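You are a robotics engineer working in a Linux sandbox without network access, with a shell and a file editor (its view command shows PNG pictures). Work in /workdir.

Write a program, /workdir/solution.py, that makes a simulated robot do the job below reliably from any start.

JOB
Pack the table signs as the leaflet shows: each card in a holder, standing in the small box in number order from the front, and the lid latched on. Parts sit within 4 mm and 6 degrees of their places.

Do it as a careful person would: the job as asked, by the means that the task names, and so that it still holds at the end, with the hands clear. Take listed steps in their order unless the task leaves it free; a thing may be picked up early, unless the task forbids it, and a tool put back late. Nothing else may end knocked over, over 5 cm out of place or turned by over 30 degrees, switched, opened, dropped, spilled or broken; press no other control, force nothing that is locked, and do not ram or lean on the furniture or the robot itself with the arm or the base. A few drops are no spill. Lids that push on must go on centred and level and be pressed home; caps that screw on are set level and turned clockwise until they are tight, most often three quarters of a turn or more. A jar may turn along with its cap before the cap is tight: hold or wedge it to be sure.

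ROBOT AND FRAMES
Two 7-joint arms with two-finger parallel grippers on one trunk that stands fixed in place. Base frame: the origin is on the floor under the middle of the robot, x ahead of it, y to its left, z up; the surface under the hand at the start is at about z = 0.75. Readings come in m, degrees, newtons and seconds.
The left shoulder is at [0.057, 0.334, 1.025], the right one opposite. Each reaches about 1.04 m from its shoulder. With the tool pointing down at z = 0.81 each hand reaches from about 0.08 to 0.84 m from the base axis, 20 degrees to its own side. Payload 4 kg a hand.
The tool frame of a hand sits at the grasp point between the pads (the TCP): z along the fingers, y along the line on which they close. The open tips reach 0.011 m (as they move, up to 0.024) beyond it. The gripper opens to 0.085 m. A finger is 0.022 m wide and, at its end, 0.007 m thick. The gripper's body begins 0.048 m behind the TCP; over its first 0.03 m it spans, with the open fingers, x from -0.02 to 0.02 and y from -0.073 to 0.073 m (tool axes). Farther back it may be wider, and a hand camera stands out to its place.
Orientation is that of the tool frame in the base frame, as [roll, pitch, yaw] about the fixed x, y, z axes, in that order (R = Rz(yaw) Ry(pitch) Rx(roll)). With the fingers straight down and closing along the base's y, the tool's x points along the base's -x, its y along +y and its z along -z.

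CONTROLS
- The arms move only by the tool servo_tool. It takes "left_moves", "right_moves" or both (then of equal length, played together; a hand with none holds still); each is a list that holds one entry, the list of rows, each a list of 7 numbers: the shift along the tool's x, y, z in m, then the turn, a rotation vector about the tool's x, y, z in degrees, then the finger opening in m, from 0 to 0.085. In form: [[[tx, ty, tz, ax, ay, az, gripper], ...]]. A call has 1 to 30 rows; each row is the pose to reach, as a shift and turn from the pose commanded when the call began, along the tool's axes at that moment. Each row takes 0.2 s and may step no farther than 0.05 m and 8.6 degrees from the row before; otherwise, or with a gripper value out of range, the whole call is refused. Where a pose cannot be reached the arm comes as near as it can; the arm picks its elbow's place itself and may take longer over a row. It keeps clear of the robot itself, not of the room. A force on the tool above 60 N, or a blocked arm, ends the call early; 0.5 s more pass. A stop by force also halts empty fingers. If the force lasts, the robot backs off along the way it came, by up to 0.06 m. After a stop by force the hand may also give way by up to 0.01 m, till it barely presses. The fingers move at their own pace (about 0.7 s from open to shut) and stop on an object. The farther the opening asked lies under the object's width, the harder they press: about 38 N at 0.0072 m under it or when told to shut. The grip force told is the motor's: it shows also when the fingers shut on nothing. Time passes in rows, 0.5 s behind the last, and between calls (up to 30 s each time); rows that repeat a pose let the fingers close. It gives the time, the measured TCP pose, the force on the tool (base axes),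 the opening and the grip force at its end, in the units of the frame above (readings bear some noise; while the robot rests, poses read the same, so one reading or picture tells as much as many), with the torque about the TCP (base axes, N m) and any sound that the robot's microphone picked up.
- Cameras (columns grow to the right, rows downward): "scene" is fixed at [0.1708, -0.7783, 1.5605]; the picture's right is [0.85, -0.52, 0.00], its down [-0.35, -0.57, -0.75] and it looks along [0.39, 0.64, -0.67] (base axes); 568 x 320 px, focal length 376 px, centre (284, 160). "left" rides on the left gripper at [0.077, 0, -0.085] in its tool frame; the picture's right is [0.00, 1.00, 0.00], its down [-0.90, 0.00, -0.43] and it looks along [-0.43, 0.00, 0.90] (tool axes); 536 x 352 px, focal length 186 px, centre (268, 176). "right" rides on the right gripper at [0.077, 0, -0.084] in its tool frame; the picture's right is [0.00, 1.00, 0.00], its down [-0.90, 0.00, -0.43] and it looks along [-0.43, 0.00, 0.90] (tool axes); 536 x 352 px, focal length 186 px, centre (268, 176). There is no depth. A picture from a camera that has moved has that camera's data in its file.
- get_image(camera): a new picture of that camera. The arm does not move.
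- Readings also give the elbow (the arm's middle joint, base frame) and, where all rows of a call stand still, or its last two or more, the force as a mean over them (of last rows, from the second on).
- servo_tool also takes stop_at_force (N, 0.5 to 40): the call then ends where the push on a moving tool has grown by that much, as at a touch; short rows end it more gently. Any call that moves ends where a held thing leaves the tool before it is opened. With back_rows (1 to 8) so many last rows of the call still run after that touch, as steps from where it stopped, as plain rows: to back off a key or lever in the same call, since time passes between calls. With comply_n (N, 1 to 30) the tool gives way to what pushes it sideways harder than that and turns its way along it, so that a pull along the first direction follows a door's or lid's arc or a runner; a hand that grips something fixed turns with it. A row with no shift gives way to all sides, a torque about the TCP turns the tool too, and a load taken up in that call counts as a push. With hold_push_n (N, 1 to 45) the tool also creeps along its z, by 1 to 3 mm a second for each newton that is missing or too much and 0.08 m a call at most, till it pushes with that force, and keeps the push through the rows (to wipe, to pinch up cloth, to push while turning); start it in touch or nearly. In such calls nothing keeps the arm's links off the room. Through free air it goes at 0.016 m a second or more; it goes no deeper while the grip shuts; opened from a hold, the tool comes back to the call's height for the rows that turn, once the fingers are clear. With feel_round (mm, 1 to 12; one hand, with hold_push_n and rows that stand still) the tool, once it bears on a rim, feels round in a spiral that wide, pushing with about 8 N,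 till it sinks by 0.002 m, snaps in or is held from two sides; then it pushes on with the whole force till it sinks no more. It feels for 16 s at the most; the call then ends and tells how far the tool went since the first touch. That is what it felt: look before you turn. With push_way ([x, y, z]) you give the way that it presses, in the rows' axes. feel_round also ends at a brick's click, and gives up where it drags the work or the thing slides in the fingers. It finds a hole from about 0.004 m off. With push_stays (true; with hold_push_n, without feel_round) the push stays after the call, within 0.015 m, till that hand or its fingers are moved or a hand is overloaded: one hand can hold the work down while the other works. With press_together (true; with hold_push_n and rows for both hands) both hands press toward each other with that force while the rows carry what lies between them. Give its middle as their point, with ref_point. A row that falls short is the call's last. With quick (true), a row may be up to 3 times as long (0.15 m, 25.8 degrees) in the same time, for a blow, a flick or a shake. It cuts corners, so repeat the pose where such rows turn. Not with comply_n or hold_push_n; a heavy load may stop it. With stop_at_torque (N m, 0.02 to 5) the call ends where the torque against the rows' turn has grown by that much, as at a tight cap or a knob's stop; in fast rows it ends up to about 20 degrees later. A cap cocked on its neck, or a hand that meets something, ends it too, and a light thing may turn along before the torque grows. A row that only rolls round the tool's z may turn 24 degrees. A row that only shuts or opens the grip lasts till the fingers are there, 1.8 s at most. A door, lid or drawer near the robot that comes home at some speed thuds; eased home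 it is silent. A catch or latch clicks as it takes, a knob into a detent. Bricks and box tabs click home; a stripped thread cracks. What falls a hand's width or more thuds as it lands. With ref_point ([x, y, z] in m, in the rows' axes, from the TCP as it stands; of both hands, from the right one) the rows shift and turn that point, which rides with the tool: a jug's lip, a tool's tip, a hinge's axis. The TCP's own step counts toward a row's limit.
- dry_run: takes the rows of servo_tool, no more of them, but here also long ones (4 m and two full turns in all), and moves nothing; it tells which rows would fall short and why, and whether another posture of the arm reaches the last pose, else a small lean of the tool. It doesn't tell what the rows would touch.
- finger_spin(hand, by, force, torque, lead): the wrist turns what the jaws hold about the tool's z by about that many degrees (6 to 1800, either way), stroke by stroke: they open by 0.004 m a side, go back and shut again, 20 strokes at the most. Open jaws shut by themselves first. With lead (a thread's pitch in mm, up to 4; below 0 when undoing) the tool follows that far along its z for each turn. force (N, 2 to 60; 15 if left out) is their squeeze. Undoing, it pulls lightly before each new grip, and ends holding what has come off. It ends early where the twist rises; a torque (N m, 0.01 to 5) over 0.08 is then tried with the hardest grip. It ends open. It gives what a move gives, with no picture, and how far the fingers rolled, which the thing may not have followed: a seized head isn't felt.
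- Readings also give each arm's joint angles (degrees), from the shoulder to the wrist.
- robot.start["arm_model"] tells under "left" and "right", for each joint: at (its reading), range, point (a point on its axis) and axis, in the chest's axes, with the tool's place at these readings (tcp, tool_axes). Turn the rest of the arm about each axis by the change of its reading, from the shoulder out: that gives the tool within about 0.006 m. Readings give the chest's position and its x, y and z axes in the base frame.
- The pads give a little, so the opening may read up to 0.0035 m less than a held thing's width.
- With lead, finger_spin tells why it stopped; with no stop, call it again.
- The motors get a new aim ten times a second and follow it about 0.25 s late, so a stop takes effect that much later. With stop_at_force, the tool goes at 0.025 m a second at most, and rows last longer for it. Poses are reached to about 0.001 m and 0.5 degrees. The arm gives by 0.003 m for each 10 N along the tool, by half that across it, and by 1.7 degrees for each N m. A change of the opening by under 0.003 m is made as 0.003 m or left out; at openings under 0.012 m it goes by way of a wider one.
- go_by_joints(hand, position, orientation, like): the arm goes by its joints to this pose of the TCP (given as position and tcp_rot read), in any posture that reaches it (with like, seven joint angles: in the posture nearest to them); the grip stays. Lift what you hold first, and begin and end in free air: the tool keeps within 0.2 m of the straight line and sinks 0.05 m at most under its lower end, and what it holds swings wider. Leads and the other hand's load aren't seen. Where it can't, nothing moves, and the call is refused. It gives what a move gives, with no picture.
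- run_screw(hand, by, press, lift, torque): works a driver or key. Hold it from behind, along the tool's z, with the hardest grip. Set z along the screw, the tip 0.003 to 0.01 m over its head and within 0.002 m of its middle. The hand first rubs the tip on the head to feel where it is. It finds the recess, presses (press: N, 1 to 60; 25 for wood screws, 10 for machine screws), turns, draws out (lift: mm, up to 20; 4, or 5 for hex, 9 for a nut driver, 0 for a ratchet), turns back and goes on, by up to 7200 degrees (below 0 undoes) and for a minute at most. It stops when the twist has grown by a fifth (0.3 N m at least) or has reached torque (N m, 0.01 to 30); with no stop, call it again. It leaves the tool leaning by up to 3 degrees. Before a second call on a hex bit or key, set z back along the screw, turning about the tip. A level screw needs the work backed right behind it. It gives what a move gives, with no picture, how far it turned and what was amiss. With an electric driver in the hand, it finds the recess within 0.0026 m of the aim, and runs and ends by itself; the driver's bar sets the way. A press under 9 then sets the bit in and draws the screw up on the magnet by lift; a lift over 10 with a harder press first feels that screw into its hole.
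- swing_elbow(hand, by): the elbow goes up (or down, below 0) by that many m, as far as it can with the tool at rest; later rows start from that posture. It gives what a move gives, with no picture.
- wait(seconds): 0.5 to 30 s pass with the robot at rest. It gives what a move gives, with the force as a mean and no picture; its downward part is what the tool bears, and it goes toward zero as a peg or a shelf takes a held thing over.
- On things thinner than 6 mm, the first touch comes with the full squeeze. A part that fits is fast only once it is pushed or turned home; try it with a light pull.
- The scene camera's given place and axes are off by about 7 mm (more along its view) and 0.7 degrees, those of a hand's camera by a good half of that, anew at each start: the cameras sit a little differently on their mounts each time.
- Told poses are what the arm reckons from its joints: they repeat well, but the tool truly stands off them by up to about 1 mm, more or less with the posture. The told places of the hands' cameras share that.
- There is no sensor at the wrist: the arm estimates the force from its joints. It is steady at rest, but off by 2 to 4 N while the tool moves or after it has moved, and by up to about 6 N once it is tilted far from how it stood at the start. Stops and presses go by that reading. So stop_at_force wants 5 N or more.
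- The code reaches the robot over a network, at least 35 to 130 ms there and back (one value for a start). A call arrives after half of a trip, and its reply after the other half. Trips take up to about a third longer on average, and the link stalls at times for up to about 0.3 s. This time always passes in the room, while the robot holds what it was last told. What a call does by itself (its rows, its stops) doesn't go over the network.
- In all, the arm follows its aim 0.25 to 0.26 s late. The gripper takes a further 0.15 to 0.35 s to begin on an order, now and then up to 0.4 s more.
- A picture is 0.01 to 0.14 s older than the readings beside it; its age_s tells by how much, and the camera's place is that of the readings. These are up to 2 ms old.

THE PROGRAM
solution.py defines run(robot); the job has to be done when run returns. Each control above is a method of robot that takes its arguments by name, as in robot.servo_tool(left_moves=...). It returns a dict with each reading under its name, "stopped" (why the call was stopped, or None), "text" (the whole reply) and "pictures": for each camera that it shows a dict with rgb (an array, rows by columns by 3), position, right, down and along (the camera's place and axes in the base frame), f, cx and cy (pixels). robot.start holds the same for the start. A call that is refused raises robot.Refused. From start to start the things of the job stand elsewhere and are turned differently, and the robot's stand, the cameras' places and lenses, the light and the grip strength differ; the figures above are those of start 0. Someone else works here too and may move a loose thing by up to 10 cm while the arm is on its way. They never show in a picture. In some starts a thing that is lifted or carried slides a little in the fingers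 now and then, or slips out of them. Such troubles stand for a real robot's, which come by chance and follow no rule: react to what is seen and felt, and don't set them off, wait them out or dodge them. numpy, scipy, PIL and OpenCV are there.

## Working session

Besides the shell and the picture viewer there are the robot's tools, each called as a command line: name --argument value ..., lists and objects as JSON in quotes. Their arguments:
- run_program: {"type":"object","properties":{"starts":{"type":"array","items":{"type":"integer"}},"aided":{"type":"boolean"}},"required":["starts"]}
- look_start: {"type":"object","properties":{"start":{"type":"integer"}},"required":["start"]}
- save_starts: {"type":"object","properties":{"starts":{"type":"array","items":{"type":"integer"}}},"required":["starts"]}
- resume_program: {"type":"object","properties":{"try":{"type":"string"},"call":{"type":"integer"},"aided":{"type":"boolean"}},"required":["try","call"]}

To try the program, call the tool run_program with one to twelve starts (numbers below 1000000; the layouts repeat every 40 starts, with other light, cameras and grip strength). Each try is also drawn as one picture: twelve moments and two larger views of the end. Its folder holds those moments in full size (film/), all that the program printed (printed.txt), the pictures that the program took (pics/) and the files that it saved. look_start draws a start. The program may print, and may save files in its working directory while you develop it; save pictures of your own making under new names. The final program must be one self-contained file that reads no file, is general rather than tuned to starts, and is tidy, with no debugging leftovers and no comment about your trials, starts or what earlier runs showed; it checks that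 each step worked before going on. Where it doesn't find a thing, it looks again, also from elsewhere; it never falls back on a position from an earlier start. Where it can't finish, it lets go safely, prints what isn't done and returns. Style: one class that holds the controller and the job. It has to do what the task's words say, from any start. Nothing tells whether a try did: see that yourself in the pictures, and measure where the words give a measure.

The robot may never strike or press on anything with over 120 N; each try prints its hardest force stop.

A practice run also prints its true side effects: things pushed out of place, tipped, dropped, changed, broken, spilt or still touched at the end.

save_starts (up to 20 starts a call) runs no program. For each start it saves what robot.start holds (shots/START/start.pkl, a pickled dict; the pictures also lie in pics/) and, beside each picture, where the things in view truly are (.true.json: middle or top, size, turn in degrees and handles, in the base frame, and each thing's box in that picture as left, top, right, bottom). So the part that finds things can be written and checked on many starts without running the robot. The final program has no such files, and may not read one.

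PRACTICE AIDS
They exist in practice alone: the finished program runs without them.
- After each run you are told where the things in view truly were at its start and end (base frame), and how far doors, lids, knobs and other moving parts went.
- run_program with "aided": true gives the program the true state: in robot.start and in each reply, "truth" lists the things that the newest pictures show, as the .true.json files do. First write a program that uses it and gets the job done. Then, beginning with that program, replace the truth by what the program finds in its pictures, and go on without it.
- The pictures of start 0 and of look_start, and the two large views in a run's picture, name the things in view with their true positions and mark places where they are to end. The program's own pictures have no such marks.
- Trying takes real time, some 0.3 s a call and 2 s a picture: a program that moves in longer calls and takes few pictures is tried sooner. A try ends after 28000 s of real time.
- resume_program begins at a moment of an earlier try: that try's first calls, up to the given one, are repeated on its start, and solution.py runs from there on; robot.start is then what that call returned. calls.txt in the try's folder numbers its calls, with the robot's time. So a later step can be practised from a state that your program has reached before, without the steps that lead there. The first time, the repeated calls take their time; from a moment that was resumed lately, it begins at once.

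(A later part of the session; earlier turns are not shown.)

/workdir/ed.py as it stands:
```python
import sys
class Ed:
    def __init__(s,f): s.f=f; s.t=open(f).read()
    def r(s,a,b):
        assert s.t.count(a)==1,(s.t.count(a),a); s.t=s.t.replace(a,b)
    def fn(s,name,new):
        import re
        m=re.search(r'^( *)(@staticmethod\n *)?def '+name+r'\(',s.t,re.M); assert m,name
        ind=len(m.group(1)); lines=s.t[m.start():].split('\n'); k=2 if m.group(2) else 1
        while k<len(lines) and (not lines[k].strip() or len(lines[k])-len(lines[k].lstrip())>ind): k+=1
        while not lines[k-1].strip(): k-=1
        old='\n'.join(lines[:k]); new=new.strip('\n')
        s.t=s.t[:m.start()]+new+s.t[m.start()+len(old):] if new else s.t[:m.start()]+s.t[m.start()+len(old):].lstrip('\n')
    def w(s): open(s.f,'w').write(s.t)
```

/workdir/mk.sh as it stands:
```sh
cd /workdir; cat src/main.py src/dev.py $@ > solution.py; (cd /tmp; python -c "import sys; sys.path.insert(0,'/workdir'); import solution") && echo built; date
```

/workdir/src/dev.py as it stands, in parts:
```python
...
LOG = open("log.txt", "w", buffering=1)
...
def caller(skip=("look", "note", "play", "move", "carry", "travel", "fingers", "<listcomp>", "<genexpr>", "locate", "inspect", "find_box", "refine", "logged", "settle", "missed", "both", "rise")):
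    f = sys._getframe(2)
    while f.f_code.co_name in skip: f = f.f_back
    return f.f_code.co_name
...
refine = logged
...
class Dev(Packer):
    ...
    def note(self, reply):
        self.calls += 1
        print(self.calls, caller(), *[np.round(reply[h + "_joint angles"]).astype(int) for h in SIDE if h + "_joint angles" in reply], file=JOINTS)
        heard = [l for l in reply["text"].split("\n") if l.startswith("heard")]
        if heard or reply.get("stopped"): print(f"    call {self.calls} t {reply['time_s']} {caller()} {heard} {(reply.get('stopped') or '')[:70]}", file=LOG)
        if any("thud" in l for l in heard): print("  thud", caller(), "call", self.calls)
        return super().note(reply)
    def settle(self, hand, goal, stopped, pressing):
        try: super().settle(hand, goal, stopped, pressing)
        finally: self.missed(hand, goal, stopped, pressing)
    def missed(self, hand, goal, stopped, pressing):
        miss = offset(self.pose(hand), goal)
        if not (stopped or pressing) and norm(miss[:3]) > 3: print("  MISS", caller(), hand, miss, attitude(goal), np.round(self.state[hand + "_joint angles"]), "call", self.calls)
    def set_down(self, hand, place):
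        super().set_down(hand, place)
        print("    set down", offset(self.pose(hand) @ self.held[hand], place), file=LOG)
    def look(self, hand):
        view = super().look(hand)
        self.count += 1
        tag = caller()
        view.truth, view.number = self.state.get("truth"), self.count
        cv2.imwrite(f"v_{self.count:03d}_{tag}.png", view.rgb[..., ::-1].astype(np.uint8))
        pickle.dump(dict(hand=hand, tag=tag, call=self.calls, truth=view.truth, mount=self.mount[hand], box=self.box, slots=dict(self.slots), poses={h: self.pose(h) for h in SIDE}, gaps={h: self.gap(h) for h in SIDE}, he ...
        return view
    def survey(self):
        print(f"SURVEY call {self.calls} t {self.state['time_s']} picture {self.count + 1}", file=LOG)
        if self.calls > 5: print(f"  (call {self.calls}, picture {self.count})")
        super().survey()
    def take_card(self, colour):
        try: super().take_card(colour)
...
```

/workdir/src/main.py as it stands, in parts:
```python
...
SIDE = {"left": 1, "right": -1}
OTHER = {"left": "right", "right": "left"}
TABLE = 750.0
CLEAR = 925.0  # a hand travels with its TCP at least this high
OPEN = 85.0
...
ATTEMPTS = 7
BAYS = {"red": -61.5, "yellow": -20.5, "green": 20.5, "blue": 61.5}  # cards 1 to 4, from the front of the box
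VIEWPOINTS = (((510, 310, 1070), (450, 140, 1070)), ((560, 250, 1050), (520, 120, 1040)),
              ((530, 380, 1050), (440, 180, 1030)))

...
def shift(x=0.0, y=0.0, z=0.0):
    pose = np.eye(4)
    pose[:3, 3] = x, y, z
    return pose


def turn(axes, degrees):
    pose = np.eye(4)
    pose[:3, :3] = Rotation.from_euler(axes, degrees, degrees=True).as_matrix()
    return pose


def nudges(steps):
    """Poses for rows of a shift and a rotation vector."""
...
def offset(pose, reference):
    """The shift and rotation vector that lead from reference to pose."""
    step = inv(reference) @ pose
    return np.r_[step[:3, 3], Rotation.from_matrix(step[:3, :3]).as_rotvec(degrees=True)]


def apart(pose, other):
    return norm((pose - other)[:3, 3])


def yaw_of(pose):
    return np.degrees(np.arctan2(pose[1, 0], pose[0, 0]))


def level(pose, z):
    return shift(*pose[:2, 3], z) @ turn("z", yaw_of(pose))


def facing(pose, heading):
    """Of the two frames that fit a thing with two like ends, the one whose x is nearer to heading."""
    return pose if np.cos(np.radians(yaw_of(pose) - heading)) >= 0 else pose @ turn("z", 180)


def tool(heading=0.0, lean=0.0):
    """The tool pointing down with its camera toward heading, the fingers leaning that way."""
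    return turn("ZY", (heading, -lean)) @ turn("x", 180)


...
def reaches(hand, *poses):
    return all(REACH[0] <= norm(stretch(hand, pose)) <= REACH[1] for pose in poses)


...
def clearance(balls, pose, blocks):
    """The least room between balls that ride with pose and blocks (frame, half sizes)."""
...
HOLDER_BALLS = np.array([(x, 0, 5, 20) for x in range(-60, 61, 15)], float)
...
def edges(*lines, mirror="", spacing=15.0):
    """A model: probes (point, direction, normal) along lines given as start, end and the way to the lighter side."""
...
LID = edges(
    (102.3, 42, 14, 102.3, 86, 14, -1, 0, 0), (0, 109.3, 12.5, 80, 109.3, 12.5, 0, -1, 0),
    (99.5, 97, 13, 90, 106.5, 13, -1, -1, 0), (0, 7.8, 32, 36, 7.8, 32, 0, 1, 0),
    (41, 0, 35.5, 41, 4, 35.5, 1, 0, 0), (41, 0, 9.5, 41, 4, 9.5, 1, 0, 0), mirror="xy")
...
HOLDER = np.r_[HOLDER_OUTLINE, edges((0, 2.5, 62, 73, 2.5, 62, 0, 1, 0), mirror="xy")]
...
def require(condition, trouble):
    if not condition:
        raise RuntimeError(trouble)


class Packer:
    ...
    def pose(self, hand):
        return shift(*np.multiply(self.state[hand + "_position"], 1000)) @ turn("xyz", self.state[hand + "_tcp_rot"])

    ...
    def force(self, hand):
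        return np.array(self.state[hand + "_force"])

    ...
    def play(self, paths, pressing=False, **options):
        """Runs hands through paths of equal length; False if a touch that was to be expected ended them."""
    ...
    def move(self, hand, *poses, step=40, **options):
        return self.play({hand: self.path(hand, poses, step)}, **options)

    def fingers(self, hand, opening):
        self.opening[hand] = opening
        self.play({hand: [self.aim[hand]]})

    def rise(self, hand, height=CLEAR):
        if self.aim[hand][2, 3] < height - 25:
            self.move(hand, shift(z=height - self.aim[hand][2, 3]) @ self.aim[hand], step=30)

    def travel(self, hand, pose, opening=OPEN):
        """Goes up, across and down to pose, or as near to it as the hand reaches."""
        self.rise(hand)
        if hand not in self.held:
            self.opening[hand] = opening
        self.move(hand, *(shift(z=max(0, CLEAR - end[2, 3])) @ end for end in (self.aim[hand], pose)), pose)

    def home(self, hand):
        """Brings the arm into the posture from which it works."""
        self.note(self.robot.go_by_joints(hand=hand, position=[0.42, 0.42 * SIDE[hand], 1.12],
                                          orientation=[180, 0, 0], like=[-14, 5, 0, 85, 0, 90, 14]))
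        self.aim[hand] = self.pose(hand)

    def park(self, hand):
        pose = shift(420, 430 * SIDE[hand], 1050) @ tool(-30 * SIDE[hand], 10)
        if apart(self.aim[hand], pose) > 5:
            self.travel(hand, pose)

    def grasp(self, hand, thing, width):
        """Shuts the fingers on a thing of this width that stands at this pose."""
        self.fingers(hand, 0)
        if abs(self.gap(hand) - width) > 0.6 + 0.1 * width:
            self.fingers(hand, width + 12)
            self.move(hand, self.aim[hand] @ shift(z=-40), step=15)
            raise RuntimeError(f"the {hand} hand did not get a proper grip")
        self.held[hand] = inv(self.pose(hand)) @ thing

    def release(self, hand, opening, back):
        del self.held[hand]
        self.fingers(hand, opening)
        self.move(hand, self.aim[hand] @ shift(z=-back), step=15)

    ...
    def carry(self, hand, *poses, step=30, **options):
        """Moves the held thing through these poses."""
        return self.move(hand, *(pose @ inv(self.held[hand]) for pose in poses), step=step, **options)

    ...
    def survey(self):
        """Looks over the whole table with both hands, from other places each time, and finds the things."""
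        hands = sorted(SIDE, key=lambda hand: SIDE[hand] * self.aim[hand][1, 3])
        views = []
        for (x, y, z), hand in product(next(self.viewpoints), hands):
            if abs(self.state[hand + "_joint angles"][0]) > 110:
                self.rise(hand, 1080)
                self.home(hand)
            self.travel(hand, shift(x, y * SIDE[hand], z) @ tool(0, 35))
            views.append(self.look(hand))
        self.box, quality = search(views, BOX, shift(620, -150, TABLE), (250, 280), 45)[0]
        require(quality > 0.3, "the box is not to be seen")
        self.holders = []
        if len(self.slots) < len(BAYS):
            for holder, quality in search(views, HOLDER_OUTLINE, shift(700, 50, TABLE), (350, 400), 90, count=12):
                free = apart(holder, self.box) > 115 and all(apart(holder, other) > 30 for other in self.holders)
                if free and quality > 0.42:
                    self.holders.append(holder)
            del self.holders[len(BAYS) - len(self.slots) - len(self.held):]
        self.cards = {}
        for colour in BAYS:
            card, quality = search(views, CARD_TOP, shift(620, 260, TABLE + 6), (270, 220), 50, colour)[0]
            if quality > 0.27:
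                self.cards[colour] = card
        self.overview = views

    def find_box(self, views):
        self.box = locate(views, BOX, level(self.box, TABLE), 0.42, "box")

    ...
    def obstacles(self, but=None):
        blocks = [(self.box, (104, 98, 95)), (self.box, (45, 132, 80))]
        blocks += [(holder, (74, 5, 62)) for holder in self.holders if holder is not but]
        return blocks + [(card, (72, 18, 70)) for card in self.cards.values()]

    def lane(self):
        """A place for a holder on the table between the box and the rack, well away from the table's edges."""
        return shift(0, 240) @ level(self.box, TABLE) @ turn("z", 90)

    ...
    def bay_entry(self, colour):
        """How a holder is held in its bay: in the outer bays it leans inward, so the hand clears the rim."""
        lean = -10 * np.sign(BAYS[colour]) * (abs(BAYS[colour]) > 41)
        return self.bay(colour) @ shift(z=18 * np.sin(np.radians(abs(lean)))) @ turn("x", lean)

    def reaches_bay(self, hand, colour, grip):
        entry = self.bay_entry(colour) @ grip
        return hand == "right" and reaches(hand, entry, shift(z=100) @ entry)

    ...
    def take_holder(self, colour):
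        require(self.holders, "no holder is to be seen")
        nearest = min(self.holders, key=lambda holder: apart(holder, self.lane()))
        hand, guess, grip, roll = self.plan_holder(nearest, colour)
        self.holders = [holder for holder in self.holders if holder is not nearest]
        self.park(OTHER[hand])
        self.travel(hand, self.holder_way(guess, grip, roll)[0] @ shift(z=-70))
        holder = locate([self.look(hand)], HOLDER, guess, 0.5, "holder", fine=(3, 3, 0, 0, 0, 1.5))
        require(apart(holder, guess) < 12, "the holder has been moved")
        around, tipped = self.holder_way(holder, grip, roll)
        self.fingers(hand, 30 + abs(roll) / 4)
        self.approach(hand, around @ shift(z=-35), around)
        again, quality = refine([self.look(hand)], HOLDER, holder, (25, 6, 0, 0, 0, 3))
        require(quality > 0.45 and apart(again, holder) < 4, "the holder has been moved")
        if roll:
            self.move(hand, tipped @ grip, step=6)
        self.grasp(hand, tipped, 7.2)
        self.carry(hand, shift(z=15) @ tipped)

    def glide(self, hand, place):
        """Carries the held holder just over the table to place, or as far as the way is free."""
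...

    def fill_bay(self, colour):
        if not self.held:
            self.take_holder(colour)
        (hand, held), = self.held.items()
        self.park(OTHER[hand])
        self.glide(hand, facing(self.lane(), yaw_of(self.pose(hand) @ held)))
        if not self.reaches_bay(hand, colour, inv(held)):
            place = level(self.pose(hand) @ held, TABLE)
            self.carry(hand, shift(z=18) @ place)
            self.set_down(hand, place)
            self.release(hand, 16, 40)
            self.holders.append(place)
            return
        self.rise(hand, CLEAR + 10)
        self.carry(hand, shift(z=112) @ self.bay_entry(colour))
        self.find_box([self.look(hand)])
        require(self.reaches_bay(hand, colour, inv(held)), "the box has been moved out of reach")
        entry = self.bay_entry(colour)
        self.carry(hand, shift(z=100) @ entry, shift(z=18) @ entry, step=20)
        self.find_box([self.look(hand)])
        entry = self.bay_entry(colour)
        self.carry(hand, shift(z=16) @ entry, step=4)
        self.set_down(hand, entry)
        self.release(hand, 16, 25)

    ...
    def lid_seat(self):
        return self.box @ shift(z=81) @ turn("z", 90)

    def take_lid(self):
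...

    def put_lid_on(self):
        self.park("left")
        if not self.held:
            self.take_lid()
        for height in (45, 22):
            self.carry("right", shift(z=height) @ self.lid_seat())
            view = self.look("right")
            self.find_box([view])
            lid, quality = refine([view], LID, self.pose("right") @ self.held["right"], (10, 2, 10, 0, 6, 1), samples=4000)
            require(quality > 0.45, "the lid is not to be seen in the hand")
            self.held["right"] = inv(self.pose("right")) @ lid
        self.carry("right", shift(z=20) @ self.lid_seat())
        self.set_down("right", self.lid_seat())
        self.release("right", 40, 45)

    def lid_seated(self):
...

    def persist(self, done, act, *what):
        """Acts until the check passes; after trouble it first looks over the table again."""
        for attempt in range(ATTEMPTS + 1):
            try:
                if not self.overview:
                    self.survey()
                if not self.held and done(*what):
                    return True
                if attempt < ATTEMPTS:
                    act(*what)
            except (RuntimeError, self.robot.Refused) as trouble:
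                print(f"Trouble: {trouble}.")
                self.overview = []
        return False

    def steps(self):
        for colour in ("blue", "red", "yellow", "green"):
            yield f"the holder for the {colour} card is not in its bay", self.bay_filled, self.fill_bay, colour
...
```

```bash
cd /workdir; cp src/main.py src/main_v1.py; python - <<'E'
from ed import Ed
e=Ed('src/main.py')
e.r('''VIEWPOINTS = (((510, 310, 1070), (450, 140, 1070)), ((560, 250, 1050), (520, 120, 1040)),
              ((530, 380, 1050), (440, 180, 1030)))''',
'''VIEWPOINTS = (((500, 400, 1045, -60), (505, 130, 1060, 0)), ((570, 330, 1060, -20), (560, 130, 1030, -15)),
              ((450, 430, 1050, -90), (520, 170, 1020, -40)))  # place and heading of the left hand; the right mirrors''')
e.fn('settle','''    def settle(self, hand, goal, stopped, pressing):
        """Keeps track of the pose commanded, from which the next call's rows count."""
        if not (stopped or pressing) and apart(self.pose(hand), goal) > 3:
            self.note(self.robot.wait(seconds=0.5))
        miss = offset(self.pose(hand), goal)
        pressing = pressing or norm(self.force(hand)) > 10
        share = 1.0 if stopped else 0.0 if pressing else 1.0 if norm(miss[:3]) > 3 else 0.3
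        self.aim[hand] = goal @ nudges([miss * share])[0]
        require(stopped or pressing or norm(miss[:3]) < 20, f"the {hand} arm fell short")
''')
e.fn('fingers','''    def fingers(self, hand, opening):
        self.opening[hand] = opening
        self.play({hand: [self.aim[hand]]}, pressing=True)
''')
e.fn('rise','''    def rise(self, hand, height):
        if self.aim[hand][2, 3] < height - 10:
            self.move(hand, shift(z=height - self.aim[hand][2, 3]) @ self.aim[hand], step=30)
''')
e.fn('travel','''    def travel(self, hand, pose, opening=OPEN):
        """Goes up, across and down to pose, or as near to it as the hand reaches."""
        height = CLEAR + 20 * (hand in self.held)
        self.rise(hand, height - 15)
        swing, lift = self.state[hand + "_joint angles"][:2]
        if abs(swing) > 110 or lift < -3:
            self.home(hand)
        if hand not in self.held:
            self.opening[hand] = opening
        self.move(hand, *(shift(z=max(0, height - end[2, 3])) @ end for end in (self.aim[hand], pose)), pose)
''')
e.r('''        """Brings the arm into the posture from which it works."""
''','''        """Brings the arm into the posture from which it works."""
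        self.rise(hand, 1040)
''')
e.r("shift(420, 430 * SIDE[hand], 1050) @ tool(-30 * SIDE[hand], 10)","shift(440, 490 * SIDE[hand], 1010) @ tool(-30 * SIDE[hand], 10)")
e.r('''        self.held[hand] = inv(self.pose(hand)) @ thing
''','''        self.held[hand] = inv(self.pose(hand)) @ thing
        self.held[hand][1, 3] = 0  # the fingers centre it

    def carried(self, hand):
        return self.pose(hand) @ self.held[hand]
''')
e.fn('set_down','''    def set_down(self, hand, place):
        """Lowers the held thing till it touches; tells how far over its place it then should be."""
        self.carry(hand, shift(z=-10) @ place, step=5, stop_at_force=6)
        return (self.carried(hand) - place)[2, 3]

    def seat(self, hand, place):
        """Sets the held thing into a snug place, feeling round if it lands on an edge; True if it went in."""
        height = self.set_down(hand, place)
        if not 7 < height < 19:
            return height <= 7
        self.move(hand, shift(z=4) @ self.aim[hand])
        self.play({hand: [self.aim[hand]] * 3}, pressing=True, hold_push_n=8, feel_round=6,
                  push_way=(-self.aim[hand][2, :3]).tolist())
        self.aim[hand] = self.pose(hand)
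        return (self.carried(hand) - place)[2, 3] < height - 6
''')
e.r('''        for (x, y, z), hand in product(next(self.viewpoints), hands):
            if abs(self.state[hand + "_joint angles"][0]) > 110:
                self.rise(hand, 1080)
                self.home(hand)
            self.travel(hand, shift(x, y * SIDE[hand], z) @ tool(0, 35))''','''        for (x, y, z, heading), hand in product(next(self.viewpoints), hands):
            self.travel(hand, shift(x, y * SIDE[hand], z) @ tool(heading * SIDE[hand], 35))''')
e.fn('lane','''    def free_spot(self, heading):
        """A place for a holder on the table between the box and the rack, well away from the table's edges."""
        middle, blocks = shift(0, 240) @ level(self.box, TABLE) @ turn("z", 90), self.obstacles()
        spots = [facing(middle @ shift(y=y), heading) for y in sorted(range(-150, 91, 15), key=abs)]
        return max(spots, key=lambda spot: min(clearance(HOLDER_BALLS, spot, blocks), 20))
''')
e.r("nearest = min(self.holders, key=lambda holder: apart(holder, self.lane()))","nearest = min(self.holders, key=lambda holder: apart(holder, shift(0, 240) @ self.box))")
e.r('''        self.carry(hand, shift(z=15) @ tipped)
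''','''        self.carry(hand, shift(z=15) @ tipped)
        self.glide(hand, self.free_spot(yaw_of(tipped)))
''')
e.fn('fill_bay','''    def put_aside(self, hand):
        """Stands the held holder on the table, from where it can be taken anew."""
        place = self.free_spot(yaw_of(self.carried(hand)))
        if apart(self.carried(hand), place) > 40:
            self.travel(hand, shift(z=30) @ place @ inv(self.held[hand]))
        self.set_down(hand, place)
        self.release(hand, 16, 40)

    def enter_bay(self, hand, colour):
        """Lowers the held holder into its bay; False if this grip won't do for that."""
        grip = inv(self.held[hand])
        if not self.reaches_bay(hand, colour, grip):
            return False
        self.travel(hand, shift(z=120) @ self.bay_entry(colour) @ grip)
        view = self.look(hand)
        self.find_box([view])
        _, in_place = refine([view], HOLDER, self.carried(hand), (1.5, 0.5, 1.5, 0, 1, 0))
        if in_place < 0.33 or not self.reaches_bay(hand, colour, grip):
            return False
        entry = self.bay_entry(colour)
        self.carry(hand, shift(z=116) @ entry)
        self.carry(hand, shift(z=110) @ entry, step=5)
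        return self.seat(hand, entry)

    def fill_bay(self, colour):
        if not self.held:
            self.take_holder(colour)
        hand, = self.held
        self.park(OTHER[hand])
        if self.enter_bay(hand, colour):
            self.release(hand, 16, 25)
        else:
            self.put_aside(hand)
''')
e.r("        self.carry(hand, shift(z=116) @ entry)\n        self.carry(hand, shift(z=110) @ entry, step=5)\n","        self.carry(hand, shift(z=115) @ entry)\n")
e.fn('put_lid_on','''    def put_lid_on(self):
        self.park("left")
        if not self.held:
            self.take_lid()
        self.carry("right", shift(z=45) @ self.lid_seat())
        view, guess = self.look("right"), self.carried("right")
        self.find_box([view])
        lid, quality = refine([view], LID, guess, (12, 2, 12, 0, 8, 1), samples=4000)
        require(quality > 0.45, "the lid is not to be seen in the hand")
        slid = offset(lid, guess) * (1, 0, 1, 0, 1, 0)
        self.held["right"] = self.held["right"] @ nudges([slid * (np.abs(slid) > (5, 0, 2, 0, 2, 0))])[0]
        self.carry("right", shift(z=35) @ self.lid_seat())
        self.seat("right", self.lid_seat())
        self.release("right", 40, 45)
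''')
e.fn('persist','''    def persist(self, done, act, *what):
        """Acts until the check passes; a new attempt begins with a new look over the table."""
        lost = self.box is None
        for _ in range(ATTEMPTS):
            try:
                if lost:
                    self.survey()
                if self.held or not done(*what):
                    act(*what)
                if not self.held and done(*what):
                    return True
                lost = not self.held
            except (RuntimeError, self.robot.Refused) as trouble:
                print(f"Trouble: {trouble}.")
                lost = True
        return False
''')
e.w()
s=open('src/main.py').read()
for h in ('hand','"left"','"right"'):
    s=s.replace(f'self.pose({h}) @ self.held[{h}]',f'self.carried({h})')
s=s.replace('''    def carried(self, hand):
        return self.carried(hand)''','''    def carried(self, hand):
        return self.pose(hand) @ self.held[hand]''')
s=s.replace('''                if self.held or not done(*what):
                    act(*what)
                if not self.held and done(*what):
                    return True
''','''                if not self.held and done(*what):
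                    return True
                act(*what)
                if not self.held and done(*what):
                    return True
''')
open('src/main.py','w').write(s)
e=Ed('src/dev.py')
e.r('''        super().set_down(hand, place)
        print("    set down", offset(self.pose(hand) @ self.held[hand], place), file=LOG)''','''        height = super().set_down(hand, place)
        print("    set down", offset(self.pose(hand) @ self.held[hand], place), file=LOG)
        if height > 7: print("  high touch", caller(), round(height, 1), "call", self.calls)
        return height''')
e.w()
E
grep -n "self.rise\|lane()" src/main.py; sh mk.sh
```

```text
421:        self.rise(hand, height - 15)
431:        self.rise(hand, 1040)
built
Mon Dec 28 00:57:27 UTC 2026
```

run_program --starts '[81,82,83,86,89,94]' --aided true

```text
start 81: the program ran to its end; ended at 655 s after 369 calls; force stops 0; side effects: none; picture: runs/039_start81/film.png
truly, at the start (base frame, m): small clear box middle [0.675, -0.17, 0.797], turned -94.0 degrees; lid with the black handle middle [0.662, -0.463, 0.769], turned 3.0 degrees; acrylic sign holder middle [0.552, 0.058, 0.781], turned -83.0 degrees; red table card middle [0.621, 0.24, 0.791], turned 7.0 degrees; acrylic sign holder middle [0.623, 0.065, 0.781], turned -93.0 degrees; yellow table card middle [0.629, 0.18, 0.791], turned 7.0 degrees; acrylic sign holder middle [0.698, 0.048, 0.781], turned -97.0 degrees; green table card middle [0.617, 0.27, 0.791], turned 7.0 degrees; acrylic sign holder middle [0.846, -0.012, 0.781], turned -95.0 degrees; blue table card middle [0.626, 0.206, 0.791], turned 7.0 degrees; right latch of the small box middle [0.667, -0.284, 0.81], turned to 158.0 degrees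 (shut 0.0, open 158.0); left latch of the small box middle [0.683, -0.057, 0.81], turned to 158.0 degrees (shut 0.0, open 158.0); card rack middle [0.623, 0.223, 0.76], turned 7.0 degrees; table sign leaflet middle [0.892, -0.366, 0.895], turned -88.0 degrees
truly, at the end (base frame, m): small clear box middle [0.676, -0.172, 0.797], turned -94.0 degrees; lid with the black handle middle [0.676, -0.172, 0.85], turned 86.0 degrees; acrylic sign holder middle [0.655, -0.17, 0.785], turned -93.0 degrees; red table card middle [0.614, -0.167, 0.793], turned -94.0 degrees; acrylic sign holder middle [0.614, -0.168, 0.785], turned -94.0 degrees; yellow table card middle [0.655, -0.17, 0.793], turned -93.0 degrees; acrylic sign holder middle [0.736, -0.177, 0.785], turned -94.0 degrees; green table card middle [0.696, -0.173, 0.793], turned -94.0 degrees; acrylic sign holder middle [0.695, -0.173, 0.785], turned -94.0 degrees; blue table card middle [0.736, -0.176, 0.793], turned -94.0 degrees; brown kit box left front ear middle [0.567, 0.491, 0.751], turned to -0.0 degrees (shut 90.0, open 0.0); brown kit box left side middle [0.567, 0.613, 0.751], turned to 0.0 degrees (shut 90.0, open 0.0); marker pack middle [0.615, 0.335, 0.759], turned -3.0 degrees; right latch of the small box middle [0.669, -0.279, 0.84], turned to -0.0 degrees (shut 0.0, open 158.0); brown kit box front wall middle [0.69, 0.49, 0.751], turned to -0.0 degrees (shut 90.0, open 0.0); brown kit box wall top middle [0.69, 0.46, 0.751], turned to -0.0 degrees (shut 90.0, open 0.0)
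truly, parts that move: right latch of the small box turns from 0 (shut) to 158 (open) degrees: 158 at the start, -0 to 158 on the way, -0 at the end; left latch of the small box turns from 0 (shut) to 158 (open) degrees: 158 at the start, -0 to 158 on the way, -0 at the end; brown kit box left front ear turns from 90 (shut) to 0 (open) degrees: -0 at the start, -0 to -0 on the way, -0 at the end; brown kit box left side turns from 90 (shut) to 0 (open) degrees: 0 at the start, 0 to 0 on the way, 0 at the end; brown kit box inner wall turns from 90 (shut) to 0 (open) degrees: -0 at the start, -0 to -0 on the way, -0 at the end; brown kit box wall top turns from 90 (shut) to 0 (open) degrees: -0 at the start, -0 to -0 on the way, -0 at the end; brown kit box front wall turns from 90 (shut) to 0 (open) degrees: -0 at the start, -0 to -0 on the way, -0 at the end; brown kit box left back ear turns from 90 (shut) to 0 (open) degrees: 0 at the start, 0 to 0 on the way, 0 at the end
Trouble: the holder has been moved.
  (call 41, picture 13)
Trouble: the holder has been moved.
  (call 100, picture 31)
Trouble: the holder has been moved.
  (call 119, picture 39)
Trouble: the blue card has been moved.
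  (call 229, picture 72)
The signs are packed and the lid is latched.
t 655.4 calls 369 pictures 110

start 82: the program ran to its end; ended at 557 s after 316 calls; force stops 2, the hardest at 60 N; side effects: none; picture: runs/039_start82/film.png
truly, at the start (base frame, m): small clear box middle [0.561, -0.097, 0.797], turned -107.0 degrees; lid with the black handle middle [0.553, -0.414, 0.769], turned -50.0 degrees; acrylic sign holder middle [0.447, 0.132, 0.781], turned -84.0 degrees; red table card middle [0.511, 0.315, 0.791], turned 5.0 degrees; acrylic sign holder middle [0.53, 0.139, 0.781], turned -89.0 degrees; yellow table card middle [0.516, 0.256, 0.791], turned 5.0 degrees; acrylic sign holder middle [0.606, 0.132, 0.781], turned -86.0 degrees; green table card middle [0.508, 0.345, 0.791], turned 5.0 degrees; acrylic sign holder middle [0.752, 0.117, 0.781], turned -86.0 degrees; blue table card middle [0.514, 0.282, 0.791], turned 5.0 degrees; right latch of the small box middle [0.528, -0.205, 0.81], turned to 158.0 degrees (shut 0.0, open 158.0); left latch of the small box middle [0.595, 0.012, 0.81], turned to 158.0 degrees (shut 0.0, open 158.0); card rack middle [0.513, 0.299, 0.76], turned 5.0 degrees; table sign leaflet middle [0.805, -0.305, 0.895], turned -92.0 degrees; marker pack middle [0.515, 0.435, 0.759], turned -3.0 degrees
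truly, at the end (base frame, m): small clear box middle [0.57, -0.079, 0.797], turned -108.0 degrees; lid with the black handle middle [0.57, -0.081, 0.85], turned 73.0 degrees; acrylic sign holder middle [0.55, -0.074, 0.785], turned -107.0 degrees; red table card middle [0.512, -0.061, 0.793], turned -107.0 degrees; acrylic sign holder middle [0.628, -0.099, 0.785], turned -108.0 degrees; yellow table card middle [0.55, -0.074, 0.793], turned -107.0 degrees; acrylic sign holder middle [0.512, -0.062, 0.785], turned -107.0 degrees; green table card middle [0.59, -0.086, 0.793], turned -107.0 degrees; acrylic sign holder middle [0.589, -0.087, 0.785], turned -107.0 degrees; blue table card middle [0.628, -0.098, 0.793], turned -107.0 degrees; marker pack middle [0.515, 0.435, 0.759], turned -3.0 degrees; brown kit box left front ear middle [0.467, 0.591, 0.751], turned to -0.0 degrees (shut 90.0, open 0.0); brown kit box inner wall middle [0.59, 0.531, 0.751], turned to -0.0 degrees (shut 90.0, open 0.0); brown kit box wall top middle [0.59, 0.56, 0.751], turned to -0.0 degrees (shut 90.0, open 0.0); brown kit box front wall middle [0.59, 0.59, 0.751], turned to -0.0 degrees (shut 90.0, open 0.0); card rack middle [0.513, 0.289, 0.76], turned 4.0 degrees
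truly, parts that move: right latch of the small box turns from 0 (shut) to 158 (open) degrees: 158 at the start, 0 to 158 on the way, -0 at the end; left latch of the small box turns from 0 (shut) to 158 (open) degrees: 158 at the start, -0 to 158 on the way, -0 at the end; brown kit box left front ear turns from 90 (shut) to 0 (open) degrees: -0 at the start, -0 to -0 on the way, -0 at the end; brown kit box inner wall turns from 90 (shut) to 0 (open) degrees: -0 at the start, -0 to -0 on the way, -0 at the end; brown kit box wall top turns from 90 (shut) to 0 (open) degrees: -0 at the start, -0 to -0 on the way, -0 at the end; brown kit box front wall turns from 90 (shut) to 0 (open) degrees: -0 at the start, -0 to -0 on the way, -0 at the end
  high touch seat 15.1 call 68
  MISS put_aside right [-1.2 -2.1  5.8  0.5 -0.   0.1] [539.7 -84.4 930.   -0.6   0.2  72.2] [  9.  41. -34.  77.  23.  69.  27.] call 72
  high touch put_aside 13.5 call 74
  (call 81, picture 21)
The signs are packed and the lid is latched.
t 556.6 calls 316 pictures 87

start 83: the program ran to its end; ended at 482 s after 275 calls; force stops 0; side effects: none; picture: runs/039_start83/film.png
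truly, at the start (base frame, m): small clear box middle [0.607, -0.134, 0.797], turned -92.0 degrees; lid with the black handle middle [0.646, -0.438, 0.769], turned 175.0 degrees; acrylic sign holder middle [0.513, 0.16, 0.781], turned 91.0 degrees; red table card middle [0.706, 0.272, 0.791], turned -7.0 degrees; acrylic sign holder middle [0.582, 0.077, 0.781], turned -91.0 degrees; yellow table card middle [0.699, 0.212, 0.791], turned -7.0 degrees; acrylic sign holder middle [0.664, 0.096, 0.781], turned -85.0 degrees; green table card middle [0.71, 0.302, 0.791], turned -7.0 degrees; acrylic sign holder middle [0.812, 0.062, 0.781], turned -73.0 degrees; blue table card middle [0.702, 0.238, 0.791], turned -7.0 degrees; right latch of the small box middle [0.603, -0.247, 0.81], turned to 158.0 degrees (shut 0.0, open 158.0); left latch of the small box middle [0.611, -0.02, 0.81], turned to 158.0 degrees (shut 0.0, open 158.0); table sign leaflet middle [0.85, -0.305, 0.895], turned -88.0 degrees; marker pack middle [0.565, 0.385, 0.759], turned -3.0 degrees; card rack middle [0.704, 0.255, 0.76], turned -7.0 degrees
truly, at the end (base frame, m): small clear box middle [0.607, -0.132, 0.797], turned -92.0 degrees; lid with the black handle middle [0.607, -0.133, 0.85], turned -92.0 degrees; acrylic sign holder middle [0.586, -0.13, 0.785], turned 88.0 degrees; red table card middle [0.546, -0.13, 0.793], turned -91.0 degrees; acrylic sign holder middle [0.668, -0.135, 0.785], turned -92.0 degrees; yellow table card middle [0.586, -0.13, 0.793], turned -92.0 degrees; acrylic sign holder middle [0.546, -0.13, 0.785], turned -91.0 degrees; green table card middle [0.626, -0.132, 0.793], turned -92.0 degrees; acrylic sign holder middle [0.627, -0.132, 0.785],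 turned -92.0 degrees; blue table card middle [0.668, -0.134, 0.793], turned -92.0 degrees; brown kit box left front ear middle [0.517, 0.541, 0.751], turned to -0.0 degrees (shut 90.0, open 0.0); marker pack middle [0.565, 0.385, 0.759], turned -3.0 degrees; brown kit box left side middle [0.517, 0.663, 0.751], turned to 0.0 degrees (shut 90.0, open 0.0); brown kit box inner wall middle [0.64, 0.481, 0.751], turned to -0.0 degrees (shut 90.0, open 0.0); brown kit box wall top middle [0.64, 0.51, 0.751], turned to -0.0 degrees (shut 90.0, open 0.0); brown kit box front wall middle [0.64, 0.54, 0.751], turned to -0.0 degrees (shut 90.0, open 0.0)
truly, parts that move: right latch of the small box turns from 0 (shut) to 158 (open) degrees: 158 at the start, -0 to 158 on the way, -0 at the end; left latch of the small box turns from 0 (shut) to 158 (open) degrees: 158 at the start, -0 to 158 on the way, 0 at the end; brown kit box left front ear turns from 90 (shut) to 0 (open) degrees: -0 at the start, -0 to -0 on the way, -0 at the end; brown kit box inner wall turns from 90 (shut) to 0 (open) degrees: -0 at the start, -0 to -0 on the way, -0 at the end; brown kit box wall top turns from 90 (shut) to 0 (open) degrees: -0 at the start, -0 to -0 on the way, -0 at the end; brown kit box front wall turns from 90 (shut) to 0 (open) degrees: -0 at the start, -0 to -0 on the way, -0 at the end; brown kit box left side turns from 90 (shut) to 0 (open) degrees: 0 at the start, 0 to 0 on the way, 0 at the end
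The signs are packed and the lid is latched.
t 482.3 calls 275 pictures 76

start 86: the program ran to its end; ended at 540 s after 297 calls; force stops 0; side effects: none; picture: runs/039_start86/film.png
truly, at the start (base frame, m): small clear box middle [0.572, -0.183, 0.797], turned -90.0 degrees; lid with the black handle middle [0.565, -0.449, 0.769], turned -176.0 degrees; acrylic sign holder middle [0.457, 0.04, 0.781], turned -92.0 degrees; red table card middle [0.704, 0.222, 0.791], turned 16.0 degrees; acrylic sign holder middle [0.538, 0.054, 0.781], turned -83.0 degrees; yellow table card middle [0.721, 0.164, 0.791], turned 16.0 degrees; acrylic sign holder middle [0.623, 0.039, 0.781], turned -85.0 degrees; green table card middle [0.696, 0.251, 0.791], turned 16.0 degrees; acrylic sign holder middle [0.81, -0.001, 0.781], turned -64.0 degrees; blue table card middle [0.714, 0.19, 0.791], turned 16.0 degrees; right latch of the small box middle [0.572, -0.297, 0.81], turned to 158.0 degrees (shut 0.0, open 158.0); brown kit box left side middle [0.467, 0.613, 0.751], turned to 0.0 degrees (shut 90.0, open 0.0); brown kit box left front ear middle [0.467, 0.491, 0.751], turned to -0.0 degrees (shut 90.0, open 0.0); left latch of the small box middle [0.573, -0.07, 0.81], turned to 158.0 degrees (shut 0.0, open 158.0); brown kit box left back ear middle [0.467, 0.736, 0.751], turned to 0.0 degrees (shut 90.0, open 0.0); brown kit box middle [0.59, 0.613, 0.751], turned 0.0 degrees
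truly, at the end (base frame, m): small clear box middle [0.572, -0.183, 0.797], turned -90.0 degrees; lid with the black handle middle [0.565, -0.449, 0.769], turned -176.0 degrees; acrylic sign holder middle [0.553, -0.181, 0.785], turned -90.0 degrees; red table card middle [0.511, -0.183, 0.793], turned -91.0 degrees; acrylic sign holder middle [0.634, -0.182, 0.785], turned -90.0 degrees; yellow table card middle [0.553, -0.181, 0.793], turned -90.0 degrees; acrylic sign holder middle [0.511, -0.182, 0.785], turned -90.0 degrees; green table card middle [0.593, -0.183, 0.813], turned -91.0 degrees; acrylic sign holder middle [0.593, -0.182, 0.785], turned -90.0 degrees; blue table card middle [0.711, 0.199, 0.791], turned 17.0 degrees; brown kit box left front ear middle [0.467, 0.491, 0.751], turned to -0.0 degrees (shut 90.0, open 0.0); brown kit box left side middle [0.467, 0.613, 0.751], turned to 0.0 degrees (shut 90.0, open 0.0); brown kit box front wall middle [0.59, 0.49, 0.751], turned to -0.0 degrees (shut 90.0, open 0.0); brown kit box wall top middle [0.59, 0.46, 0.751], turned to -0.0 degrees (shut 90.0, open 0.0); marker pack middle [0.515, 0.335, 0.759], turned -3.0 degrees; brown kit box inner wall middle [0.59, 0.431, 0.751], turned to -0.0 degrees (shut 90.0, open 0.0)
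truly, parts that move: right latch of the small box turns from 0 (shut) to 158 (open) degrees: 158 at the start, 157.8 to 158 on the way, 157.8 at the end; brown kit box left side turns from 90 (shut) to 0 (open) degrees: 0 at the start, 0 to 0 on the way, 0 at the end; brown kit box left front ear turns from 90 (shut) to 0 (open) degrees: -0 at the start, -0 to -0 on the way, -0 at the end; left latch of the small box turns from 0 (shut) to 158 (open) degrees: 158 at the start, 157.8 to 158 on the way, 157.8 at the end; brown kit box left back ear turns from 90 (shut) to 0 (open) degrees: 0 at the start, 0 to 0 on the way, 0 at the end; brown kit box inner wall turns from 90 (shut) to 0 (open) degrees: -0 at the start, -0 to -0 on the way, -0 at the end; brown kit box wall top turns from 90 (shut) to 0 (open) degrees: -0 at the start, -0 to -0 on the way, -0 at the end; brown kit box front wall turns from 90 (shut) to 0 (open) degrees: -0 at the start, -0 to -0 on the way, -0 at the end
  MISS glide right [ 1.3  0.8 -6.  -0.3  0.2  0.2] [572.1  56.5 833.1  -0.3  -0.2  89.8] [ 27.  58. -25.  55.  23.  70.  41.] call 85
Trouble: the right hand lost what it held.
  (call 85, picture 23)
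Trouble: stopped in row 1 (right hand): the held thing left the tool; the commanded pose is now the measured one.
  (call 86, picture 23)
  thud enter_bay call 109
Trouble: the right hand lost what it held.
  (call 109, picture 31)
  (call 213, picture 63)
Trouble: the green card is not to be seen.
  (call 227, picture 69)
Trouble: the green card is not to be seen.
  (call 241, picture 75)
Trouble: the green card is not to be seen.
  (call 255, picture 81)
Trouble: the green card is not to be seen.
  (call 269, picture 87)
Trouble: the green card is not to be seen.
  (call 283, picture 93)
Trouble: the green card is not to be seen.
Not done: the green card is not in its holder, nor is what comes after that.
t 540.0 calls 297 pictures 99

start 89: the program ran to its end; ended at 569 s after 323 calls; force stops 0; side effects: none; picture: runs/039_start89/film.png
truly, at the start (base frame, m): small clear box middle [0.571, -0.218, 0.797], turned -82.0 degrees; lid with the black handle middle [0.566, -0.489, 0.769], turned -72.0 degrees; acrylic sign holder middle [0.463, 0.025, 0.781], turned -84.0 degrees; red table card middle [0.685, 0.228, 0.791], turned -15.0 degrees; acrylic sign holder middle [0.541, 0.034, 0.781], turned -103.0 degrees; yellow table card middle [0.669, 0.17, 0.791], turned -15.0 degrees; acrylic sign holder middle [0.622, 0.016, 0.781], turned -95.0 degrees; green table card middle [0.693, 0.257, 0.791], turned -15.0 degrees; acrylic sign holder middle [0.785, -0.019, 0.781], turned -82.0 degrees; blue table card middle [0.676, 0.195, 0.791], turned -15.0 degrees; left latch of the small box middle [0.556, -0.105, 0.81], turned to 158.0 degrees (shut 0.0, open 158.0); right latch of the small box middle [0.586, -0.33, 0.81], turned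 to 158.0 degrees (shut 0.0, open 158.0); marker pack middle [0.515, 0.335, 0.759], turned -3.0 degrees; card rack middle [0.681, 0.211, 0.76], turned -15.0 degrees
truly, at the end (base frame, m): small clear box middle [0.575, -0.216, 0.797], turned -82.0 degrees; lid with the black handle middle [0.574, -0.214, 0.85], turned -83.0 degrees; acrylic sign holder middle [0.554, -0.218, 0.785], turned -82.0 degrees; red table card middle [0.514, -0.226, 0.793], turned -82.0 degrees; acrylic sign holder middle [0.635, -0.208, 0.785], turned -82.0 degrees; yellow table card middle [0.554, -0.217, 0.793], turned -82.0 degrees; acrylic sign holder middle [0.514, -0.225, 0.785], turned -82.0 degrees; green table card middle [0.594, -0.213, 0.793], turned -82.0 degrees; acrylic sign holder middle [0.594, -0.213, 0.785], turned -82.0 degrees; blue table card middle [0.635, -0.207, 0.793], turned -82.0 degrees; brown kit box left front ear middle [0.467, 0.491, 0.751], turned to -0.0 degrees (shut 90.0, open 0.0); right latch of the small box middle [0.589, -0.322, 0.84], turned to -0.0 degrees (shut 0.0, open 158.0); brown kit box left side middle [0.467, 0.613, 0.751], turned to 0.0 degrees (shut 90.0, open 0.0); brown kit box front wall middle [0.59, 0.49, 0.751], turned to -0.0 degrees (shut 90.0, open 0.0); brown kit box wall top middle [0.59, 0.46, 0.751], turned to -0.0 degrees (shut 90.0, open 0.0); marker pack middle [0.515, 0.335, 0.759], turned -3.0 degrees
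truly, parts that move: left latch of the small box turns from 0 (shut) to 158 (open) degrees: 158 at the start, -0 to 158 on the way, -0 at the end; right latch of the small box turns from 0 (shut) to 158 (open) degrees: 158 at the start, -0 to 158 on the way, -0 at the end; brown kit box left front ear turns from 90 (shut) to 0 (open) degrees: -0 at the start, -0 to -0 on the way, -0 at the end; brown kit box inner wall turns from 90 (shut) to 0 (open) degrees: -0 at the start, -0 to -0 on the way, -0 at the end; brown kit box wall top turns from 90 (shut) to 0 (open) degrees: -0 at the start, -0 to -0 on the way, -0 at the end; brown kit box front wall turns from 90 (shut) to 0 (open) degrees: -0 at the start, -0 to -0 on the way, -0 at the end; brown kit box left side turns from 90 (shut) to 0 (open) degrees: 0 at the start, 0 to 0 on the way, 0 at the end; brown kit box right front ear turns from 90 (shut) to 0 (open) degrees: -0 at the start, -0 to -0 on the way, -0 at the end
Trouble: the holder is not where it was seen.
  (call 77, picture 22)
Trouble: the lid is not to be seen.
  (call 242, picture 73)
Trouble: something is in the way of the right hand.
  (call 260, picture 80)
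The signs are packed and the lid is latched.
t 569.4 calls 323 pictures 96

start 94: the program ran to its end; ended at 481 s after 264 calls; force stops 0; side effects: none; picture: runs/039_start94/film.png
truly, at the start (base frame, m): small clear box middle [0.681, -0.114, 0.797], turned -87.0 degrees; lid with the black handle middle [0.662, -0.43, 0.769], turned -95.0 degrees; acrylic sign holder middle [0.543, 0.151, 0.781], turned -89.0 degrees; red table card middle [0.677, 0.314, 0.791], turned -3.0 degrees; acrylic sign holder middle [0.636, 0.097, 0.781], turned -92.0 degrees; yellow table card middle [0.674, 0.254, 0.791], turned -3.0 degrees; acrylic sign holder middle [0.705, 0.134, 0.781], turned -94.0 degrees; green table card middle [0.678, 0.344, 0.791], turned -3.0 degrees; acrylic sign holder middle [0.885, 0.09, 0.781], turned -64.0 degrees; blue table card middle [0.675, 0.28, 0.791], turned -3.0 degrees; right latch of the small box middle [0.687, -0.228, 0.81], turned to 158.0 degrees (shut 0.0, open 158.0); left latch of the small box middle [0.675, -0.001, 0.81], turned to 158.0 degrees (shut 0.0, open 158.0)
truly, at the end (base frame, m): small clear box middle [0.681, -0.114, 0.797], turned -87.0 degrees; lid with the black handle middle [0.662, -0.43, 0.769], turned -95.0 degrees; acrylic sign holder middle [0.632, 0.083, 0.808], turned -87.0 degrees; red table card middle [0.677, 0.314, 0.791], turned -3.0 degrees; acrylic sign holder middle [0.62, -0.117, 0.785], turned -88.0 degrees; yellow table card middle [0.674, 0.254, 0.791], turned -3.0 degrees; acrylic sign holder middle [0.743, -0.111, 0.785], turned -87.0 degrees; green table card middle [0.678, 0.344, 0.791], turned -3.0 degrees; acrylic sign holder middle [0.661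, -0.116, 0.785], turned -87.0 degrees; blue table card middle [0.675, 0.28, 0.791], turned -3.0 degrees; brown kit box left front ear middle [0.567, 0.591, 0.751], turned to -0.0 degrees (shut 90.0, open 0.0); marker pack middle [0.615, 0.435, 0.759], turned -3.0 degrees; brown kit box inner wall middle [0.69, 0.531, 0.751], turned to -0.0 degrees (shut 90.0, open 0.0); brown kit box left side middle [0.567, 0.713, 0.751], turned to 0.0 degrees (shut 90.0, open 0.0); brown kit box wall top middle [0.69, 0.56, 0.751], turned to -0.0 degrees (shut 90.0, open 0.0); brown kit box front wall middle [0.69, 0.59, 0.751], turned to -0.0 degrees (shut 90.0, open 0.0)
truly, parts that move: right latch of the small box turns from 0 (shut) to 158 (open) degrees: 158 at the start, 157.8 to 158 on the way, 157.8 at the end; left latch of the small box turns from 0 (shut) to 158 (open) degrees: 158 at the start, 157.9 to 158 on the way, 158 at the end; brown kit box left front ear turns from 90 (shut) to 0 (open) degrees: -0 at the start, -0 to -0 on the way, -0 at the end; brown kit box inner wall turns from 90 (shut) to 0 (open) degrees: -0 at the start, -0 to -0 on the way, -0 at the end; brown kit box wall top turns from 90 (shut) to 0 (open) degrees: -0 at the start, -0 to -0 on the way, -0 at the end; brown kit box left side turns from 90 (shut) to 0 (open) degrees: 0 at the start, 0 to 0 on the way, 0 at the end; brown kit box front wall turns from 90 (shut) to 0 (open) degrees: -0 at the start, -0 to -0 on the way, -0 at the end
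Trouble: the holder has been moved.
  (call 40, picture 13)
Trouble: the right hand lost what it held.
  (call 63, picture 21)
  high touch seat 24.1 call 109
  MISS put_aside right [  3.1  -1.  -11.6  -0.4   0.   -0.2] [631.8  90.1 845.    0.1   0.1  92.8] [ 32.  72. -32.  20.  30.  91.  51.] call 112
  high touch put_aside 41.7 call 113
  (call 120, picture 37)
  (call 152, picture 47)
Trouble: no holder is to be seen.
  (call 185, picture 58)
Trouble: no holder is to be seen.
  (call 198, picture 64)
Trouble: no holder is to be seen.
  (call 211, picture 70)
Trouble: no holder is to be seen.
  (call 224, picture 76)
Trouble: no holder is to be seen.
  (call 237, picture 82)
Trouble: no holder is to be seen.
  (call 250, picture 88)
Trouble: no holder is to be seen.
Not done: the holder for the green card is not in its bay, nor is what comes after that.
t 481.3 calls 264 pictures 94
```

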